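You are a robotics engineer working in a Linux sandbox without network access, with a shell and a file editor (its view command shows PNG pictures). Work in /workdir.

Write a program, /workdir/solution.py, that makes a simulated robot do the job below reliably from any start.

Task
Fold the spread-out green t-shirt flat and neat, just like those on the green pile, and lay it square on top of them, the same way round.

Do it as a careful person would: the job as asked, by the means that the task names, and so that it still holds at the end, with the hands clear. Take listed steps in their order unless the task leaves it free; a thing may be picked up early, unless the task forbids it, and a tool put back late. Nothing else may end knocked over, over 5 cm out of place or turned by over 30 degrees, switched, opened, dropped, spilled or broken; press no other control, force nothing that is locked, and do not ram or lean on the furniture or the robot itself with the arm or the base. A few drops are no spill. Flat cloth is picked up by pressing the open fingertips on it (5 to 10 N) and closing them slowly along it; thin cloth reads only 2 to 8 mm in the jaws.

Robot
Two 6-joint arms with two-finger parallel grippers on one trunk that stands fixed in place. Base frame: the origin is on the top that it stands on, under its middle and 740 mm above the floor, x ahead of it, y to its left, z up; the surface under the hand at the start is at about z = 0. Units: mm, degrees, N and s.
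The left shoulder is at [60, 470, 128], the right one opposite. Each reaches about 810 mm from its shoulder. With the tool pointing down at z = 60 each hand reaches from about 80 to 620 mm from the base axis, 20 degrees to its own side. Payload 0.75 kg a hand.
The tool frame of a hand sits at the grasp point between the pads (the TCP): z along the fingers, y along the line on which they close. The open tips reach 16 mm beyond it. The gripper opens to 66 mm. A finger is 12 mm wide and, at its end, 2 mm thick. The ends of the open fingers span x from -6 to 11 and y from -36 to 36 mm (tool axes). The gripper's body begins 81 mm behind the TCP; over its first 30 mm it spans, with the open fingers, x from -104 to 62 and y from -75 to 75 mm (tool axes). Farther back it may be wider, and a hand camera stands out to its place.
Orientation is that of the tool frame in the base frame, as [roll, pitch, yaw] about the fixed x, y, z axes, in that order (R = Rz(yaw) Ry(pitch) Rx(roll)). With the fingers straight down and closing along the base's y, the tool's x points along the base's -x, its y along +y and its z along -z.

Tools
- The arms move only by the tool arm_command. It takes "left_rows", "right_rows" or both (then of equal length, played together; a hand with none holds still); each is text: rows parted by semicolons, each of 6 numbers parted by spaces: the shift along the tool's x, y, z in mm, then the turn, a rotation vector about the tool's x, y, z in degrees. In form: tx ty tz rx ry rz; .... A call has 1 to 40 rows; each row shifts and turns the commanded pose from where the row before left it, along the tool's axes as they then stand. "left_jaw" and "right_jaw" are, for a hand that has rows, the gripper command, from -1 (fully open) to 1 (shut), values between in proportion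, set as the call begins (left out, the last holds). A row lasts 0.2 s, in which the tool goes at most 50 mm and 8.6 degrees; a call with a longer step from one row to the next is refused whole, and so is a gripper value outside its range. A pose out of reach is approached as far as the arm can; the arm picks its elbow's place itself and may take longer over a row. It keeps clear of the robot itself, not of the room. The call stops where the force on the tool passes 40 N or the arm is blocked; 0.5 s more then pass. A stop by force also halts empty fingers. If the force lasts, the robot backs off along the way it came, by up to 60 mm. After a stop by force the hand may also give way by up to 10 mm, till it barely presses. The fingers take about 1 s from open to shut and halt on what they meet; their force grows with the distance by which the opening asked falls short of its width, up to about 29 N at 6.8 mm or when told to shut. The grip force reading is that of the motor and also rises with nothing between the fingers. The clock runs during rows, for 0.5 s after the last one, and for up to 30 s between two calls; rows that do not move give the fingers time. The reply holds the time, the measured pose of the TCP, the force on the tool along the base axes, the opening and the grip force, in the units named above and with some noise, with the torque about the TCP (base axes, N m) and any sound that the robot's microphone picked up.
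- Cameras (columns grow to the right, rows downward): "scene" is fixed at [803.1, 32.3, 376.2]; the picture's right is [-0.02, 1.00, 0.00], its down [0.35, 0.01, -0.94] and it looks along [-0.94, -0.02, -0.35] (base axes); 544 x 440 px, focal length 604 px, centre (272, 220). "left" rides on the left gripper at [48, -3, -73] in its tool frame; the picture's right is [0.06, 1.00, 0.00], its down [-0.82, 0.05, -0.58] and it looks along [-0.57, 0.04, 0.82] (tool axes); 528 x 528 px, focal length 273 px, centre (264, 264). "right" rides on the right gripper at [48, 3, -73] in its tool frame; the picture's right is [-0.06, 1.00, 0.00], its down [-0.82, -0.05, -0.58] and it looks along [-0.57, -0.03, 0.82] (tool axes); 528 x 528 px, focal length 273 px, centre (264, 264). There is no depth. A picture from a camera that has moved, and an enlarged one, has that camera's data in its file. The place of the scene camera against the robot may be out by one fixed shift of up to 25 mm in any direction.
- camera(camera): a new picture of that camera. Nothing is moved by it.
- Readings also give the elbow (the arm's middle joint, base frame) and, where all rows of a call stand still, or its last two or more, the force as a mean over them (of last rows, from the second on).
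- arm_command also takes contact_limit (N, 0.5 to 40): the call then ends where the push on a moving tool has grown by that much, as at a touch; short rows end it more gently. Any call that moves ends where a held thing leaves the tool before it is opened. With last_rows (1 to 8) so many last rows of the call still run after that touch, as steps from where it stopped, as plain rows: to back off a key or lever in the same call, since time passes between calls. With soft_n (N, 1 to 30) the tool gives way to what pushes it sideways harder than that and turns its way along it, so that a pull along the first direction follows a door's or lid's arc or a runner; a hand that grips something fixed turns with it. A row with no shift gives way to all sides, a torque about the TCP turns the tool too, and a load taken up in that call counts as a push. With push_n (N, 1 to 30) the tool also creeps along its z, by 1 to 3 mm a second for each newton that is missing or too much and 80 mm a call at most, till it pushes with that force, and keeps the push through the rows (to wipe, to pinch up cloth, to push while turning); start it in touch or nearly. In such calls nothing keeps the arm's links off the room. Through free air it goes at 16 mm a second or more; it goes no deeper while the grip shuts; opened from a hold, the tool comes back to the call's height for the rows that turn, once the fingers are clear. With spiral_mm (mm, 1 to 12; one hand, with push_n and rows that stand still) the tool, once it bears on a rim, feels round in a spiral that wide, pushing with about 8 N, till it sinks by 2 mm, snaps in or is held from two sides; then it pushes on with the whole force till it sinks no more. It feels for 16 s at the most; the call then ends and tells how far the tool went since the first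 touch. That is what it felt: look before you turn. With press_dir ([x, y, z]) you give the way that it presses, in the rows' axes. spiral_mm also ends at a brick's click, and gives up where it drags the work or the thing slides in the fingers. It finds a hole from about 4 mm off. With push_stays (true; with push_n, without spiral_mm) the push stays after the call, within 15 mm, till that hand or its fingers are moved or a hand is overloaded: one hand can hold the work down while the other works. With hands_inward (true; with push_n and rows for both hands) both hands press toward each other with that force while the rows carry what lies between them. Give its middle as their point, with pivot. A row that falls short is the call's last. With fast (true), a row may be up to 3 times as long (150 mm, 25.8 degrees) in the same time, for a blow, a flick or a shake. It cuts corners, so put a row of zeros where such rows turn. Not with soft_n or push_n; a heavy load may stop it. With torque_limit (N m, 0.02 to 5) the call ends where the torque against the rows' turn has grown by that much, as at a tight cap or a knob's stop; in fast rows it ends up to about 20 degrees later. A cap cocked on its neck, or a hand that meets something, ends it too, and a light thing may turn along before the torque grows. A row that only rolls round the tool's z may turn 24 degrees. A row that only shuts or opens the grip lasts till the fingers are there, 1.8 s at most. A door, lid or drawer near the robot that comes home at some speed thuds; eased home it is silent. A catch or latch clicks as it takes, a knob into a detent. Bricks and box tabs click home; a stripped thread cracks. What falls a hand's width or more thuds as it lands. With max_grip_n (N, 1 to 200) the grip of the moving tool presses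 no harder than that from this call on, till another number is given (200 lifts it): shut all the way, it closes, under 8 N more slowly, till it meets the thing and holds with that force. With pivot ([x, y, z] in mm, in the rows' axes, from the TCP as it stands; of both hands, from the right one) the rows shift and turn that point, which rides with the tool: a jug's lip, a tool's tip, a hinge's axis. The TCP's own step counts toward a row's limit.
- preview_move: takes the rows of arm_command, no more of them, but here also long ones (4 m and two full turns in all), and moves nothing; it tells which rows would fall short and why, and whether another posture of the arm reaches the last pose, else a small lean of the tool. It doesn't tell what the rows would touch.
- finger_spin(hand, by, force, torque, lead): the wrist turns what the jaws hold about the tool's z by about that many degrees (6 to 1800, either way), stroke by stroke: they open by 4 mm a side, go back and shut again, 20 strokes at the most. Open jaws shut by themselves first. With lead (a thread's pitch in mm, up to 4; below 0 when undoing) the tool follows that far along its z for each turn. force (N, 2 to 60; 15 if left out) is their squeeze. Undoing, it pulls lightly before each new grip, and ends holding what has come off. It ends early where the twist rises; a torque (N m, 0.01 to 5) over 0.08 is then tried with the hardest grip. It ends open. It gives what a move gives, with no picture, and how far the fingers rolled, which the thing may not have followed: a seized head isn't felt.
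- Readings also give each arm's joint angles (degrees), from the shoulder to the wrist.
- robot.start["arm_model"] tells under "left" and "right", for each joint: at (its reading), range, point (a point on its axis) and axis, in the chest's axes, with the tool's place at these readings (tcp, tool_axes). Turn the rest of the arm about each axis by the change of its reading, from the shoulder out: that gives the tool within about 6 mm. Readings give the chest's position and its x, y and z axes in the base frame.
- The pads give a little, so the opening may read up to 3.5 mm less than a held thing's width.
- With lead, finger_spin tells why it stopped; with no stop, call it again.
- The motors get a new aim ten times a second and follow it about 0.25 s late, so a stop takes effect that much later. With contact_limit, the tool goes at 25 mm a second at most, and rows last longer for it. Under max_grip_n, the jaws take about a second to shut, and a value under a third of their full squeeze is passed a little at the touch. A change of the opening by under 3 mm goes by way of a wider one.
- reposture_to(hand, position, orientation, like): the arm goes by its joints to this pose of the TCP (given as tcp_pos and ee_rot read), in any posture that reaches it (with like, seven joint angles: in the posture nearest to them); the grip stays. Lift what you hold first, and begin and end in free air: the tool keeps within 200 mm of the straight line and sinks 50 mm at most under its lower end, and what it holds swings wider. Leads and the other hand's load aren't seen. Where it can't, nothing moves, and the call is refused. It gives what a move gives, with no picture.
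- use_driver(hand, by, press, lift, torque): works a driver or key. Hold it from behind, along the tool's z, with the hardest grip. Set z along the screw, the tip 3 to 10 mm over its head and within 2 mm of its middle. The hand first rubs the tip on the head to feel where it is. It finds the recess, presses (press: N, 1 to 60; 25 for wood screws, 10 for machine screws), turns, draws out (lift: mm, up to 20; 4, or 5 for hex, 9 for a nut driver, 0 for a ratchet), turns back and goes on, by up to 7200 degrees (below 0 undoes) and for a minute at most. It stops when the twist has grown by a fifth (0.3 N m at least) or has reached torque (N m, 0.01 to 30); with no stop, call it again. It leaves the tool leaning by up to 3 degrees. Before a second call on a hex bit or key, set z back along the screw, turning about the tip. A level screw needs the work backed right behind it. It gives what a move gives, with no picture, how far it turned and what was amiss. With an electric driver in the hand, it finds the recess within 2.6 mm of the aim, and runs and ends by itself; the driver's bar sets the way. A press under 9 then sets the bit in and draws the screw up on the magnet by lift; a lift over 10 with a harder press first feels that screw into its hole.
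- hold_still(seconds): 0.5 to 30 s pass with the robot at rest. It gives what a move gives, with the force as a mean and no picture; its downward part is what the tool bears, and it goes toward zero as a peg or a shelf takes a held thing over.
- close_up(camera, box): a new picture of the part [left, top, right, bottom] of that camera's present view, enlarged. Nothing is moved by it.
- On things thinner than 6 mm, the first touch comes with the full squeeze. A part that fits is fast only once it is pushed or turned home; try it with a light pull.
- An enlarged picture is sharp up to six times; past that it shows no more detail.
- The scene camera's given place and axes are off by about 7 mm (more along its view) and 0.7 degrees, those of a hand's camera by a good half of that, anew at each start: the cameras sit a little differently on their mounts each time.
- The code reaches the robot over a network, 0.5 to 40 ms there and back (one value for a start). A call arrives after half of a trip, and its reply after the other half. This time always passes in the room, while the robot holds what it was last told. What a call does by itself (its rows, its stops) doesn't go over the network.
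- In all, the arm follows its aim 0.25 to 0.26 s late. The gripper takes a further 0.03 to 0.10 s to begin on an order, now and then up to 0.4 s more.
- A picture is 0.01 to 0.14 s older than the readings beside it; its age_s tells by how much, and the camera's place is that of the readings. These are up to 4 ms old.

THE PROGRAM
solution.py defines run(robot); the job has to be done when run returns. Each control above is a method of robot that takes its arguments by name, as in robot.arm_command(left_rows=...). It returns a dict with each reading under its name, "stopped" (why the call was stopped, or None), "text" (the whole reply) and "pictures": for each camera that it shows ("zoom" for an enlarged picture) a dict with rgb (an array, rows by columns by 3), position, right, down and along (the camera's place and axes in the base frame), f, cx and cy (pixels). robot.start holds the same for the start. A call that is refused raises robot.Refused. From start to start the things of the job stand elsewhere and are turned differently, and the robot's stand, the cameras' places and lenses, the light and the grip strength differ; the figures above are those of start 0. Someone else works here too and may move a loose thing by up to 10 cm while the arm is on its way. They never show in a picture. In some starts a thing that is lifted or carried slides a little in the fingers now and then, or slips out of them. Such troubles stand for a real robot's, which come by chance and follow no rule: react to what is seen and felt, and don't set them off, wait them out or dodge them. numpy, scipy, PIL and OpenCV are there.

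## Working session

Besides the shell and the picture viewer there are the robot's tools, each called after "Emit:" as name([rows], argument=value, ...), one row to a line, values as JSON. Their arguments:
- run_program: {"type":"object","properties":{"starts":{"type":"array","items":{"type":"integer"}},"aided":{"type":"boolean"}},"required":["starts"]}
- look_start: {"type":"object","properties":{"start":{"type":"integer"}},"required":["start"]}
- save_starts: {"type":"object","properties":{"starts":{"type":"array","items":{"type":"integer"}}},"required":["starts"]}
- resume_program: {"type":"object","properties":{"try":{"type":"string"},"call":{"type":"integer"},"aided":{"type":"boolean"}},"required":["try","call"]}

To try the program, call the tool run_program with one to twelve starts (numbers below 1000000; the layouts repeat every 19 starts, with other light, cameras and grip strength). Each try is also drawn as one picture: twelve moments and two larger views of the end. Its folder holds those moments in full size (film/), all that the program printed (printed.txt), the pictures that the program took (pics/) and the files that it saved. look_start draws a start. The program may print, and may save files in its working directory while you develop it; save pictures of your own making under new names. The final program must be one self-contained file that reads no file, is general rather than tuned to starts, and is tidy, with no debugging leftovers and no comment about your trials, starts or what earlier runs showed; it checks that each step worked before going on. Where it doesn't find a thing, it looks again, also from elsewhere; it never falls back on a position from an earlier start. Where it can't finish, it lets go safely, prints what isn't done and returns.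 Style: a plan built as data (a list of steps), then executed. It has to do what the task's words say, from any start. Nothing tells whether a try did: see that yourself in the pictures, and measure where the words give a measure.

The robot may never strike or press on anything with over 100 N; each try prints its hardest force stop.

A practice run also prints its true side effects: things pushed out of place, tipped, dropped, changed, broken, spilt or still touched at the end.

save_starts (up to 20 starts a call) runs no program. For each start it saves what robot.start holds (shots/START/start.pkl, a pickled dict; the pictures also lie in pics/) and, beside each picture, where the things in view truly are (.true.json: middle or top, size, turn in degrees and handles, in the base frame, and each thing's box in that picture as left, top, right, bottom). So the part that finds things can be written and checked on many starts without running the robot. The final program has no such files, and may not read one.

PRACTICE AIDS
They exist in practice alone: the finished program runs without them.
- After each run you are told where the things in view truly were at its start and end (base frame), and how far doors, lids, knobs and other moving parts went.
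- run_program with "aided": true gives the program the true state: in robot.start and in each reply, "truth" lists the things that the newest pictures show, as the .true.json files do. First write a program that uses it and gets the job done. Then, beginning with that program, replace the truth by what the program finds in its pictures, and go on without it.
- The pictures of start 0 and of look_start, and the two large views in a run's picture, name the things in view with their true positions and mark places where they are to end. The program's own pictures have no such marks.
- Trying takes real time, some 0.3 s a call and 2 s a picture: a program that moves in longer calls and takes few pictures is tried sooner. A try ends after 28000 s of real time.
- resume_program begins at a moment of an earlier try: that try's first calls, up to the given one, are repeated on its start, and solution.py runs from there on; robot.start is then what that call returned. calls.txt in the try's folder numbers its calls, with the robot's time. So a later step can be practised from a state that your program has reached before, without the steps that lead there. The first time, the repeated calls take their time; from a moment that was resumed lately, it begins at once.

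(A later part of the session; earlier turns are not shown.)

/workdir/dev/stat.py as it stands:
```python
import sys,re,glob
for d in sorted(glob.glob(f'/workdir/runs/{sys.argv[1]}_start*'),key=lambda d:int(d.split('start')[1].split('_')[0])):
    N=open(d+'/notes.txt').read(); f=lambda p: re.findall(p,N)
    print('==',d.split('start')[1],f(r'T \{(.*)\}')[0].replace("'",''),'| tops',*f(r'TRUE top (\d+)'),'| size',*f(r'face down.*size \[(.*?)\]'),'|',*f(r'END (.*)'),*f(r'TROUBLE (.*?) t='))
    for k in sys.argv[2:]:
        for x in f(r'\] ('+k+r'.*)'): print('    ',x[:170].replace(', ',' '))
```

```bash
cd /workdir && ls && wc -l dev/*.py && python3 dev/stat.py 018 slid bundle pile 2>&1 | head -150
```

```text
dev
pics
runs
shots
solution.py
start0
   21 dev/clear.py
  450 dev/core.py
  476 dev/core_v1.py
   56 dev/devlog.py
   54 dev/dry.py
    5 dev/exp.py
   50 dev/fit1.py
   44 dev/fit2.py
   27 dev/lag.py
   87 dev/lib0.py
   23 dev/looks.py
   12 dev/mont.py
   30 dev/ortho.py
   14 dev/overlay.py
   14 dev/path.py
   17 dev/replay.py
    9 dev/shots.py
    6 dev/stat.py
  447 dev/steps.py
   16 dev/t_print.py
    9 dev/t_top.py
   10 dev/tops.py
   54 dev/views.py
   16 dev/vis.py
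 1947 total
== 0 roll: 10, speed: 110.0, over: 110, bite: 42, v: 29 | tops 26 37 34 40 116 | size 440.2 474.1 | height 52.0 print shift [4.1 10.3] 
     slid [-1.4 0.8] 1.5 edges [[88 91 92 95 98 100 99 97] [131 240 228 160 161 158 159 158]] 
     slid [1.8 -0.2] -1.3 edges [[87 90 92 95 100 100 98 99] [84 88 89 94 94 94 91 83]] 
     bundle u 9 234 edges [[90 95 95 96 98 100 101 100 98] [79 93 94 94 93 91 91 91 92]] 
     pile [383.2 407.3] 0.9 220 182 57.0 
     pile [382.8 408.4] 1.8 221 183 57.0 
== 1 roll: 40, speed: 110.0, over: 110, bite: 42, v: 29 | tops 19 26 27 34 129 | size 442.9 486.1 | height 41.0 print shift [8.2 2.5] 
     slid [1.5 0.1] 1.3 edges [[91 96 97 100 103 105 105 103] [133 238 224 163 163 163 162 162]] 
     slid [1.1 -1. ] -0.8 edges [[91 95 96 99 103 104 105 104] [86 93 93 96 96 99 99 98]] 
     bundle u 16 231 edges [[99 101 103 102 102 102 100 98 98] [104 103 101 100 99 98 98 97 96]] 
     pile [371.5 457.8] 0.0 216 182 57.0 
     pile [371.5 458.5] 0.0 216 183 56.0 
== 2 roll: 10, speed: 230.0, over: 110, bite: 42, v: 29 | tops 21 27 30 43 124 | size 442.6 476.9 | height 41.0 print shift [19.1 -7.3] 
     slid [-0.7 0.9] 1.0 edges [[84 92 93 98 102 104 105 90] [128 226 231 160 157 157 154 146]] 
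     slid [-0.7 7.8] -2.4 edges [[87 93 92 96 102 105 105 89] [89 95 96 96 98 98 99 96]] 
     bundle u 7 229 edges [[102 101 101 101 102 102 101 102 102] [88 94 97 98 95 94 93 93 92]] 
     pile [331.5 357.8] 0.9 219 181 57.0 
     pile [332. 358.4] 1.0 220 181 57.0 
== 3 roll: 40, speed: 230.0, over: 110, bite: 42, v: 34 | tops 18 34 29 40 113 | size 440.2 493.5 | height 49.0 print shift [-6.4 7. ] 
     slid [0.6 1.9] 0.9 edges [[81 89 90 93 96 100 102 103] [135 246 225 161 162 162 162 162]] 
     slid [1. -2.6] -1.5 edges [[82 89 89 94 96 99 102 103] [83 86 89 91 93 93 94 95]] 
     bundle u 14 234 edges [[92 97 95 97 97 97 95 95 95] [82 91 88 86 86 88 89 88 89]] 
     pile [326.4 509.4] 0.9 217 181 58.0 
     pile [326.4 509.5] 0.9 217 181 57.0 
== 4 roll: 10, speed: 110.0, over: 150, bite: 42, v: 34 | tops 19 35 38 38 124 | size 445.2 508.7 | height 49.0 print shift [2. -2.5] 
     slid [1.6 1.9] 0.9 edges [[84 90 92 95 97 101 101 98] [136 251 231 166 164 162 164 163]] 
     slid [-2.2 -3. ] -0.6 edges [[83 91 92 96 97 100 100 98] [81 86 86 87 92 93 93 94]] 
     bundle u 15 235 edges [[95 97 98 99 99 102 101 100 99] [94 95 93 92 91 91 90 91 90]] 
     pile [382.5 506.5] 0.9 219 184 55.0 
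     pile [383.2 508.1] 0.9 220 184 54.0 
== 5 roll: 40, speed: 110.0, over: 150, bite: 42, v: 34 | tops 20 28 31 40 | size 438.8 498.  | the left hand cannot reach [284. 95. 306.]
     slid [0.6 2.7] 1.0 edges [[82 88 91 94 98 102 102 100] [132 240 229 161 160 159 158 158]] 
     slid [1.8 -0.9] -1.1 edges [[81 88 90 94 99 101 102 100] [85 88 87 91 93 95 96 97]] 
     bundle u 12 238 edges [[95 99 98 97 96 95 95 94 92] [81 97 98 97 95 95 93 92 92]] 
     pile [383.5 352. ] 0.0 219 183 57.0 
     pile [382.7 352.7] 0.0 220 182 57.0 
== 7 roll: 10, speed: 230.0, over: 150, bite: 42, v: 29 | tops 23 28 39 38 109 | size 434.8 436.  | height 40.0 print shift [23.1 -2.5] 
     slid [0.7 1. ] 1.4 edges [[85 91 93 97 101 103 101 101] [137 230 226 163 163 164 163 162]] 
     slid [-0.3 3.1] -1.3 edges [[85 90 92 97 102 103 102 101] [90 92 94 97 97 97 96 94]] 
     bundle u 11 236 edges [[91 97 97 97 99 101 101 98 99] [85 92 91 92 93 96 96 95 98]] 
     pile [331. 406.] 0.0 219 183 57.0 
     pile [330.5 406.1] 0.9 220 181 58.0 
== 8 roll: 40, speed: 230.0, over: 150, bite: 42, v: 29 | tops 22 23 33 42 111 | size 441. 466.5 | height 39.0 print shift [-5.3 3.9] 
     slid [-0.1 -1.6] 1.6 edges [[90 91 91 94 99 100 102 101] [131 231 219 161 161 161 161 158]] 
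     slid [0.8 4.4] -1.7 edges [[90 91 91 96 99 101 101 101] [87 95 96 98 99 100 102 99]] 
     bundle u 16 230 edges [[91 96 96 96 96 97 96 96 94] [99 98 96 96 96 96 96 98 99]] 
     pile [385.2 404.3] 0.7 218 181 56.0 
     pile [385. 403.] 0.0 219 180 57.0 
== 9 roll: 10, speed: 110.0, over: 150, bite: 32, v: 29 | tops 22 24 26 45 120 | size 437.5 469.7 | height 41.0 print shift [6.2 0.6] 
     slid [-0.1 1.6] 0.9 edges [[89 94 92 94 95 96 94 91] [138 228 218 158 157 157 158 158]] 
     slid [3.8 -1.8] -1.0 edges [[90 94 92 94 95 96 93 93] [83 91 92 95 96 94 93 84]] 
     bundle u 6 225 edges [[91 96 99 98 97 95 95 97 97] [86 101 105 103 101 100 98 98 97]] 
     pile [380.5 310. ] 0.0 219 180 56.0 
     pile [380.2 311.3] 1.2 220 180 56.0 
== 10 roll: 40, speed: 110.0, over: 150, bite: 32, v: 34 | tops 22 29 37 43 126 | size 445.8 450.3 | height 48.0 print shift [11.5 -1.5] 
     slid [-1.6 1.8] 1.1 edges [[85 90 89 92 95 96 94 93] [130 218 210 159 157 158 159 159]] 
     slid [-0.2 -5.8] -0.1 edges [[86 90 89 91 95 96 95 94] [82 90 94 97 98 99 99 98]] 
     bundle u 12 236 edges [[88 91 91 93 93 92 92 92 92] [79 92 93 92 95 96 97 99 101]] 
     pile [377.3 409.6] 2.6 224 183 54.0 
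     pile [377. 409.8] 2.7 223 184 54.0 
== 11 roll: 10, speed: 230.0, over: 150, bite: 32, v: 34 | tops 18 26 35 39 125 | size 439.9 499.6 | height 40.0 print shift [17.4 4.6] 
     slid [0.5 0.2] 1.5 edges [[85 91 90 93 96 97 96 96] [139 243 225 161 161 158 159 156]] 
     slid [2.5 -5.3] -0.1 edges [[86 90 90 93 94 97 98 96] [81 84 84 85 86 88 90 87]] 
     bundle u 10 237 edges [[89 94 93 94 94 95 94 93 94] [81 94 91 92 90 89 86 84 83]] 
     pile [373.9 410.6] 1.7 221 182 58.0 
     pile [373.5 410.6] 0.9 222 182 58.0 
== 12 roll: 40, speed: 230.0, over: 150, bite: 32, v: 34 | tops 21 47 41 48 119 | size 448.5 473.1 | height 54.0 print shift [-4.9 1.7] 
     slid [-1.3 0.7] 1.1 edges [[90 101 97 97 99 95 94 95] [126 222 230 159 153 151 152 150]] 
     slid [4.9 -1.8] -1.1 edges [[89 100 97 99 100 97 94 93] [91 97 101 103 101 101 98 90]] 
     bundle u 6 238 edges [[91 101 104 103 102 101 99 99 100] [89 95 96 98 99 101 102 103 104]] 
     pile [376.4 411. ] 1.4 222 184 55.0 
     pile [376.8 412.9] 1.8 224 184 55.0 
```

```bash
cd /workdir && cat dev/core.py
```

```text
"""Fold the spread-out t-shirt like those on the pile and lay it on top of them."""
from collections import namedtuple

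import cv2
import numpy as np
from scipy.optimize import least_squares
from scipy.spatial import cKDTree
from scipy.spatial.transform import Rotation

HANDS = ("left", "right")
SIDE = {"left": 1.0, "right": -1.0}
UP = np.array([0.0, 0.0, 1.0])
DOWN = np.diag([-1.0, 1.0, -1.0])
TIP = np.array([2.5, 0.0, 16.0])
HAND_BALLS = np.array([(0, 0, -160, 70), (0, 40, -95, 60), (0, -40, -95, 60), (-70, 0, -115, 65), (50, 0, -80, 45),
                       (0, 30, -45, 40), (0, -30, -45, 40), (0, 30, -5, 30), (0, -30, -5, 30)], float)
JOINTS = [0, 1, 3, 4, 5, 6]
FULL_OPENING = 66.0
CLOTH_Z = 3.0
SAG = 4.0
WRIST_TO_TIP = 216.0
EASY_REACH = 580.0


class Trouble(Exception):
    """A step did not work."""


# ---------------------------------------------------------------- geometry

def turn(vector):
    """Rotation matrix of a rotation vector given in degrees."""
    return cv2.Rodrigues(np.radians(np.asarray(vector, float)))[0]


def turn_of(matrix):
    return Rotation.from_matrix(matrix).as_rotvec(degrees=True)


def unit(vector):
    return np.asarray(vector, float) / np.linalg.norm(vector)


def heading(vector):
    return np.degrees(np.arctan2(vector[1], vector[0]))


def direction(angle):
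    return np.array([np.cos(np.radians(angle)), np.sin(np.radians(angle))])


def at(point, z):
    return np.array([point[0], point[1], z], float)


def tool(yaw, lean=(0.0, 0.0)):
    """Fingers down, the camera facing along yaw, then the tips swung out by the vector lean."""
    return turn([lean[1], -lean[0], 0.0]) @ turn(UP * yaw) @ DOWN


def aside(hand):
    return np.array([340.0, SIDE[hand] * 320, 280.0]), tool(-SIDE[hand] * 80)


def blend(a, b, share):
    return a[0] + (b[0] - a[0]) * share, turn(turn_of(b[1] @ a[1].T) * share) @ a[1]


def edge_distance(points, polygon):
    """Signed distance of points from a closed polygon."""
    side = np.roll(polygon, -1, 0) - polygon
    offset = points[:, None] - polygon
    share = np.clip((offset * side).sum(-1) / (side * side).sum(-1), 0, 1)
    offset = offset - share[..., None] * side
    nearest = (offset * offset).sum(-1).argmin(1)
    offset, side = offset[np.arange(len(points)), nearest], side[nearest]
    return np.hypot(*offset.T) * np.sign(side[:, 0] * offset[:, 1] - side[:, 1] * offset[:, 0])


# ---------------------------------------------------------------- arms

class Arm:
    """Kinematics of one arm, with the errors that the calibration finds."""

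    ERROR_SPREAD = np.array([0.6, 0.6, 0.6, 2.5, 2.5, 3.0] + [5.0] * 3 + [2.5] * 3 + [0.3] * 3)

    def __init__(self, start, hand):
        model, chest = start["arm_model"][hand], np.array(start["chest position"])
        self.hand = hand
        self.home = np.array(model["at"])[JOINTS]
        self.limits = np.array(model["range"])[JOINTS]
        self.points = np.array(model["point"])[JOINTS] + chest
        self.axes = np.array([unit(model["axis"][j]) for j in JOINTS])
        self.tcp = np.array(model["tcp"]) + chest
        self.frame = Rotation.from_matrix(np.array(model["tool_axes"]).T).as_matrix()
        self.shoulder = self.points[1]
        self.errors = np.zeros(15)

    def chain(self, joints):
        """The TCP pose as the motors reckon it, and the joints' points and axes."""
        frame, shift, points, axes = np.eye(3), np.zeros(3), [], []
        for point, axis, angle in zip(self.points, self.axes, joints - self.home):
            points.append(frame @ point + shift)
            axes.append(frame @ axis)
            frame = frame @ turn(axis * angle)
            shift = points[-1] - frame @ point
        return frame @ self.tcp + shift, frame @ self.frame, np.array(points), np.array(axes)

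    def solve(self, pose, joints):
        """Joint angles near the given ones for a TCP pose, or None if there are none."""
        for _ in range(40):
            place, frame, points, axes = self.chain(joints)
            miss = np.r_[pose[0] - place, 3.5 * turn_of(pose[1] @ frame.T)]
            if np.linalg.norm(miss) < 0.05:
                return joints
            jacobian = np.c_[np.radians(np.cross(axes, place - points)), 3.5 * axes].T
            step = np.linalg.solve(jacobian.T @ jacobian + 0.01 * np.eye(6), jacobian.T @ miss)
            joints = joints + step * min(1.0, 20.0 / np.abs(step).max())
        return None

    def tip(self, joints):
        """True pose of the fingertips at these joint readings."""
        place, frame = self.chain(joints + self.errors[:6])[:2]
        return place + self.errors[6:9] + frame @ TIP, frame

    def balls(self, joints):
        """Centres and radii of balls that enclose the forearm and the hand."""
        place, frame, points = self.chain(joints + self.errors[:6])[:3]
        centres = np.vstack([np.linspace(points[2], points[4], 8), place + HAND_BALLS[:, :3] @ frame.T])
        return centres, np.r_[[60.0] * 8, HAND_BALLS[:, 3]]

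    def joints_for(self, tip, near, margin=3.0):
        """Joint readings that truly put the fingertips at a pose, or None if out of reach."""
        joints = self.solve((tip[0] - tip[1] @ TIP - self.errors[6:9], tip[1]), near + self.errors[:6])
        if joints is None:
            return None
        joints = joints - self.errors[:6]
        inside = (joints > self.limits[:, 0] + margin) & (joints < self.limits[:, 1] - margin)
        return joints if inside.all() else None


class Hands:
    """Moves the fingertips along true paths in the base frame."""

    def __init__(self, robot):
        self.robot = robot
        self.reading = robot.start
        self.arms = {hand: Arm(robot.start, hand) for hand in HANDS}
        self.aim = {hand: self.unsagged(hand) for hand in HANDS}

    def unsagged(self, hand):
        """What the arm was last told, judged from where it rests: it sags a little below that."""
        joints = self.joints(hand)
        place, frame = self.arms[hand].chain(joints)[:2]
        if np.linalg.norm(turn_of(frame @ DOWN.T)) < 2.0:
            frame = DOWN
        found = self.arms[hand].solve((place + SAG * UP, frame), joints)
        return joints if found is None else found

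    def joints(self, hand):
        frame = Rotation.from_euler("xyz", self.reading[hand + "_ee_rot"], degrees=True).as_matrix()
        coarse = np.array(self.reading[hand + "_joint angles"])[JOINTS]
        fine = self.arms[hand].solve((np.array(self.reading[hand + "_tcp_pos"]), frame), coarse)
        return fine if fine is not None and np.abs(fine - coarse).max() < 1 else coarse

    def tip(self, hand):
        return self.arms[hand].tip(self.joints(hand))

    def aimed_tip(self, hand):
        return self.arms[hand].tip(self.aim[hand])

    def settle_aim(self, hand):
        """A push leaves the aim as far down as the tool has crept."""
        place, frame = self.aimed_tip(hand)
        joints = self.arms[hand].joints_for((at(place, self.tip(hand)[0][2]), frame), self.aim[hand], 0.0)
        self.aim[hand] = self.joints(hand) if joints is None else joints

    def play(self, tracks, **options):
        """Runs tracks of joint angles, one for each hand and all of one length."""
        count = len(next(iter(tracks.values())))
        for first in range(0, count, 40):
            rows = {}
            for hand, track in tracks.items():
                part = [self.aim[hand]] + list(track[first:first + 40])
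                poses = [self.arms[hand].chain(joints)[:2] for joints in part]
                steps = [np.r_[a[1].T @ (b[0] - a[0]), turn_of(a[1].T @ b[1])] for a, b in zip(poses, poses[1:])]
                rows[hand + "_rows"] = ";".join(" ".join(f"{v:.3f}" for v in step) for step in steps)
                self.aim[hand] = part[-1]
            self.reading = self.robot.arm_command(**rows, **options)
            if self.reading["stopped"] or any("out of reach" in key for key in self.reading):
                for hand in tracks:
                    self.aim[hand] = self.joints(hand)
                raise Trouble(f"a move was cut short ({self.reading['stopped'] or 'out of reach'})")

    def follow(self, paths, speed=150.0, **options):
        """Leads the fingertips through lists of poses, in step with each other."""
        tracks = {hand: [] for hand in paths}
        before = {hand: self.aimed_tip(hand) for hand in paths}
        for poses in zip(*paths.values()):
            after = dict(zip(paths, poses))
            rows = max(max(np.linalg.norm(after[h][0] - before[h][0]) / (0.2 * speed),
                           np.linalg.norm(turn_of(after[h][1] @ before[h][1].T)) / 8.0) for h in paths)
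            rows = max(1, int(np.ceil(rows - 0.01)))
            for hand, track in tracks.items():
                for row in range(1, rows + 1):
                    pose = blend(before[hand], after[hand], row / rows)
                    joints = self.arms[hand].joints_for(pose, track[-1] if track else self.aim[hand])
                    if joints is None:
                        raise Trouble(f"the {hand} hand cannot reach {pose[0].round()}")
                    track.append(joints)
            before = after
        self.play(tracks, **options)

    def posture(self, hand, pose):
        """Joint angles for a pose with the elbow up and the wrist bent down, or None."""
        arm = self.arms[hand]
        swing = -SIDE[hand] * heading(pose[0] - arm.shoulder)
        roll = (swing + SIDE[hand] * heading(-pose[1][:, 0]) + 180) % 360 - 180
        for guess in (roll, roll - 360 * np.sign(roll)):
            joints = arm.joints_for(pose, np.array([swing, 0.0, 90.0, 0.0, 80.0, guess]))
            if joints is not None and joints[4] > 5:
                return joints
        return None

    def travel(self, poses, **options):
        """Takes empty hands to poses by their joints, by way of their own sides if they would come close."""
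        goals = {hand: self.posture(hand, pose) for hand, pose in poses.items()}
        for hand, goal in goals.items():
            if goal is None:
                raise Trouble(f"the {hand} hand cannot reach {poses[hand][0].round()}")
        gaps = [self.gap({hand: self.aim[hand] + share * (goals.get(hand, self.aim[hand]) - self.aim[hand]) for hand in HANDS})
                for share in np.linspace(0, 1, 21)]
        if min(gaps) < min(10.0, gaps[0], gaps[-1]) - 1:
            self.swing({hand: self.posture(hand, aside(hand)) for hand in HANDS}, **options)
        self.swing(goals, **options)

    def gap(self, joints):
        (left, left_radii), (right, right_radii) = (self.arms[hand].balls(joints[hand]) for hand in HANDS)
        return (np.linalg.norm(left[:, None] - right, axis=2) - left_radii[:, None] - right_radii).min()

    def swing(self, goals, **options):
        for count in range(1, 120):
            tracks = {hand: np.linspace(self.aim[hand], goal, count + 1) for hand, goal in goals.items()}
            if all(self.is_gentle(hand, track) for hand, track in tracks.items()):
                break
        self.play({hand: track[1:] for hand, track in tracks.items()}, **options)

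    def is_gentle(self, hand, track):
        if np.abs(track[1] - track[0]).max() > 12:
            return False
        poses = [self.arms[hand].chain(joints)[:2] for joints in track]
        return all(np.linalg.norm(b[0] - a[0]) < 48 and np.linalg.norm(turn_of(a[1].T @ b[1])) < 8.4
                   for a, b in zip(poses, poses[1:]))

    def stay(self, hands, rows=1, **options):
        self.play({hand: [self.aim[hand]] * rows for hand in hands}, **options)


def jaws(hands, opening):
    return {hand + "_jaw": 1.0 - 2.0 * opening / FULL_OPENING for hand in hands}


# ---------------------------------------------------------------- pictures

FINGER_IN_PICTURE = np.array([[0, 215], [182, 186], [203, 240], [135, 450], [120, 528], [0, 528]]) / 528.0


class View:
    """A picture of a hand camera, sorted into cloth, background and what the robot hides."""

    def __init__(self, hands, hand):
        picture = hands.robot.camera(camera=hand)["pictures"][hand]
        self.arm, self.joints = hands.arms[hand], hands.joints(hand)
        self.rgb, self.focal = picture["rgb"], picture["f"]
        self.middle = np.array([picture["cx"], picture["cy"]])
        place, frame = self.arm.chain(self.joints)[:2]
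        axes = Rotation.from_matrix(np.c_[picture["right"], picture["down"], picture["along"]]).as_matrix()
        self.mount = frame.T @ (picture["position"] - place), frame.T @ axes
        red, green, blue = cv2.split(cv2.GaussianBlur(self.rgb.astype(np.float32), (0, 0), 0.8))
        self.cloth = ((green - red) > 0.11 * (green + red + 20)) & (green > blue)
        self.print = self.enclosed() & (red > 0.62 * green) & (red > 0.8 * np.median(np.r_[green[self.cloth], 255]))
        self.hidden = np.zeros(self.cloth.shape, np.uint8)
        for finger in (FINGER_IN_PICTURE, FINGER_IN_PICTURE * [-1, 1] + [1, 0]):
            cv2.fillPoly(self.hidden, [np.int32(finger * self.cloth.shape[::-1])], 1)
        other = HANDS[hand == "left"]
        self.hide_arm(hands.arms[other], hands.joints(other))

    def outlines(self):
        lines = cv2.findContours(self.cloth.astype(np.uint8), cv2.RETR_EXTERNAL, cv2.CHAIN_APPROX_NONE)[0]
        return [line[:, 0] for line in lines if cv2.contourArea(line) > 600]

    def enclosed(self):
        """All that lies well within the outlines of the cloth."""
        filled = cv2.fillPoly(np.zeros(self.cloth.shape, np.uint8), self.outlines(), 1)
        return cv2.erode(filled, np.ones((9, 9), np.uint8)) > 0

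    def hide_points(self, points):
        pixels, depth = self.project(points)
        if (depth > 20).sum() > 2:
            cv2.fillConvexPoly(self.hidden, cv2.convexHull(np.int32(np.clip(pixels[depth > 20], -9e3, 9e3))), 1)

    def hide_arm(self, arm, joints):
        for centre, radius in zip(*arm.balls(joints)):
            pixel, depth = self.project(centre)
            if depth > radius and np.abs(pixel).max() < 2000:
                cv2.circle(self.hidden, tuple(int(v) for v in pixel), int(1.2 * self.focal * radius / depth), 1, -1)

    def camera(self, errors=None):
        errors = self.arm.errors if errors is None else errors
        place, frame = self.arm.chain(self.joints + errors[:6])[:2]
        return place + errors[6:9] + frame @ (self.mount[0] + errors[9:12]), frame @ turn(errors[12:]) @ self.mount[1]

    def project(self, points):
        place, axes = self.camera()
        local = (points - place) @ axes
        return self.middle + self.focal * local[..., :2] / np.maximum(local[..., 2:], 1.0), local[..., 2]

    def on_plane(self, pixels, z, errors=None):
        place, axes = self.camera(errors)
        rays = np.c_[(pixels - self.middle) / self.focal, np.ones(len(pixels))] @ axes.T
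        return place[:2] + rays[:, :2] * ((z - place[2]) / np.minimum(rays[:, 2:], -1e-3))

    def sample(self, image, points, outside=0):
        pixels, depth = self.project(points)
        pixels[depth < 20] = -9
        pixels = np.clip(pixels - 0.5, -9, 9999).astype(np.float32)
        return cv2.remap(np.float32(image), pixels[..., 0], pixels[..., 1], cv2.INTER_LINEAR, borderValue=outside)

    def edge_pixels(self):
        """Pixels on the outer edge of the cloth that nothing hides."""
        pixels = np.vstack(self.outlines() + [np.zeros((0, 2), int)])
        blocked = cv2.dilate(self.hidden, np.ones((5, 5), np.uint8), borderValue=1)
        return pixels[blocked[pixels[:, 1], pixels[:, 0]] == 0] + 0.5


class TopView:
    """Several views merged on a level plane; rows run along x and columns along y."""

    CORNER = np.array([-80.0, -500.0])
    SIZE = np.array([780.0, 1300.0])

    def __init__(self, views, z=CLOTH_Z, cell=2.0, agreement=0.5):
        self.cell = cell
        cells = np.stack(np.indices((self.SIZE / cell).astype(int)), -1)
        points = np.dstack([self.place(cells), np.full(cells.shape[:2], z)])
        votes, weight = 0.0, 0.0
        for view in views:
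            offset = points - view.camera()[0]
            sharpness = (offset[..., 2] ** 2 / (offset * offset).sum(-1)) ** 3
            share = (view.sample(view.hidden, points, 1) == 0) * sharpness
            votes = votes + share * view.sample(view.cloth, points)
            weight = weight + share
        self.seen = weight > 0.004
        self.cloth = self.seen & (votes > agreement * weight)

    def place(self, cells):
        return self.CORNER + np.asarray(cells) * self.cell

    def cells(self, places):
        return (np.asarray(places) - self.CORNER) / self.cell

    def erase(self, polygon, margin):
        """Takes away the cloth within a polygon and a margin round it."""
        corners, mask = [np.int32(self.cells(polygon)[:, ::-1].round())], self.cloth.astype(np.uint8)
        self.cloth = cv2.polylines(cv2.fillPoly(mask, corners, 0), corners, True, 0, int(2 * margin / self.cell)) > 0

    def patches(self, least_area=8000.0):
        """Outlines of the pieces of cloth, the largest first."""
        mask = cv2.morphologyEx(self.cloth.astype(np.uint8), cv2.MORPH_OPEN, np.ones((3, 3), np.uint8))
        lines = cv2.findContours(mask, cv2.RETR_EXTERNAL, cv2.CHAIN_APPROX_NONE)[0]
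        lines = sorted(lines, key=cv2.contourArea, reverse=True)
        return [self.place(line[:, 0, ::-1]) for line in lines if cv2.contourArea(line) * self.cell ** 2 > least_area]


# ---------------------------------------------------------------- the shirt

class Frame:
    """A place and heading on the table: u runs along the heading, v to its left."""

    def __init__(self, origin, angle):
        self.origin, self.angle = np.array(origin, float), angle
        self.axes = np.array([direction(angle), direction(angle + 90)])

    def world(self, local):
        return self.origin + np.asarray(local, float) @ self.axes

    def local(self, world):
        return (np.asarray(world)[..., :2] - self.origin) @ self.axes.T


# Half the outline of a common t-shirt in units of its length, from the hem's middle round to the neck's.
TEE = np.array([[0, 0], [0, 0.37], [0.59, 0.37], [0.55, 0.46], [0.76, 0.57], [0.85, 0.42], [0.90, 0.33],
                [0.975, 0.145], [1.0, 0.12], [0.975, 0.075], [0.965, 0]])
HEM_CORNER, ARMPIT, CUFF_LOW, CUFF_TOP, SHOULDER, NECK_PEAK = 1, 2, 3, 4, 6, 8


def whole(half):
    return np.vstack([half, half[-2:0:-1] * [1, -1]])


def find_tee(views, halves):
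    """The frame and half outline, out of those offered, that best cover the cloth."""
    top = TopView(views, cell=10.0)
    evidence = np.float32(np.where(top.cloth, 1.0, -1.0) * top.seen)
    best = (-np.inf, None, None)
    for half in halves:
        centre = np.array([half[:, 0].max() / 2, 0.0])
        for angle in range(-180, 180, 6):
            corners = Frame((0, 0), angle).world(whole(half) - centre) / top.cell + 40
            stencil = cv2.fillPoly(np.zeros((81, 81), np.float32), [np.int32(corners[:, ::-1] * 16)], 1.0, shift=4)
            _, score, _, cell = cv2.minMaxLoc(cv2.filter2D(evidence, -1, stencil, borderType=cv2.BORDER_CONSTANT))
            score /= stencil.sum() ** 0.5
            if score > best[0]:
                best = score, Frame(top.place(cell[::-1]) - centre[0] * direction(angle), angle), half
    return best[1:]


def calibrate(arms, views):
    """Fits the errors of both arms together with the spread shirt's frame and outline."""
    frame, guess = find_tee(views, [TEE * length for length in (380, 415, 450, 490, 530)])
    edges = []
    for view in views:
        pixels = view.edge_pixels()
        pixels = pixels[np.abs(edge_distance(frame.local(view.on_plane(pixels, CLOTH_Z)), whole(guess))) < 70]
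        edges.append(pixels[::max(1, len(pixels) // 70)])

    def unpack(x):
        errors = dict(zip(HANDS, x[:30].reshape(2, 15) * Arm.ERROR_SPREAD))
        half = guess * (1 + 0.05 * x[33]) + 5.0 * x[34:].reshape(-1, 2) * (guess != 0)
        return errors, Frame(frame.origin + 30 * x[30:32], frame.angle + 5 * x[32]), half

    def misses(x):
        errors, shirt, half = unpack(x)
        points = [view.on_plane(pixels, CLOTH_Z, errors[view.arm.hand]) for view, pixels in zip(views, edges)]
        return edge_distance(shirt.local(np.vstack(points)), whole(half))

    x = np.zeros(34 + guess.size)
    for spread in (20.0, 8.0, 3.0, 1.5):
        def cost(x):
            miss = misses(x) / spread
            return np.r_[0.6 * np.sign(miss) * np.sqrt(np.log1p(miss * miss)), x]
        x = least_squares(cost, x, method="lm", max_nfev=10 * len(x), xtol=1e-3, ftol=1e-3).x
    errors, shirt, half = unpack(x)
    for hand in HANDS:
        arms[hand].errors = errors[hand]
    fits = [np.median(np.abs(part)) if len(part) else np.inf
            for part in np.split(misses(x), np.cumsum([len(pixels) for pixels in edges])[:-1])]
    return shirt, half, np.array(fits)
```

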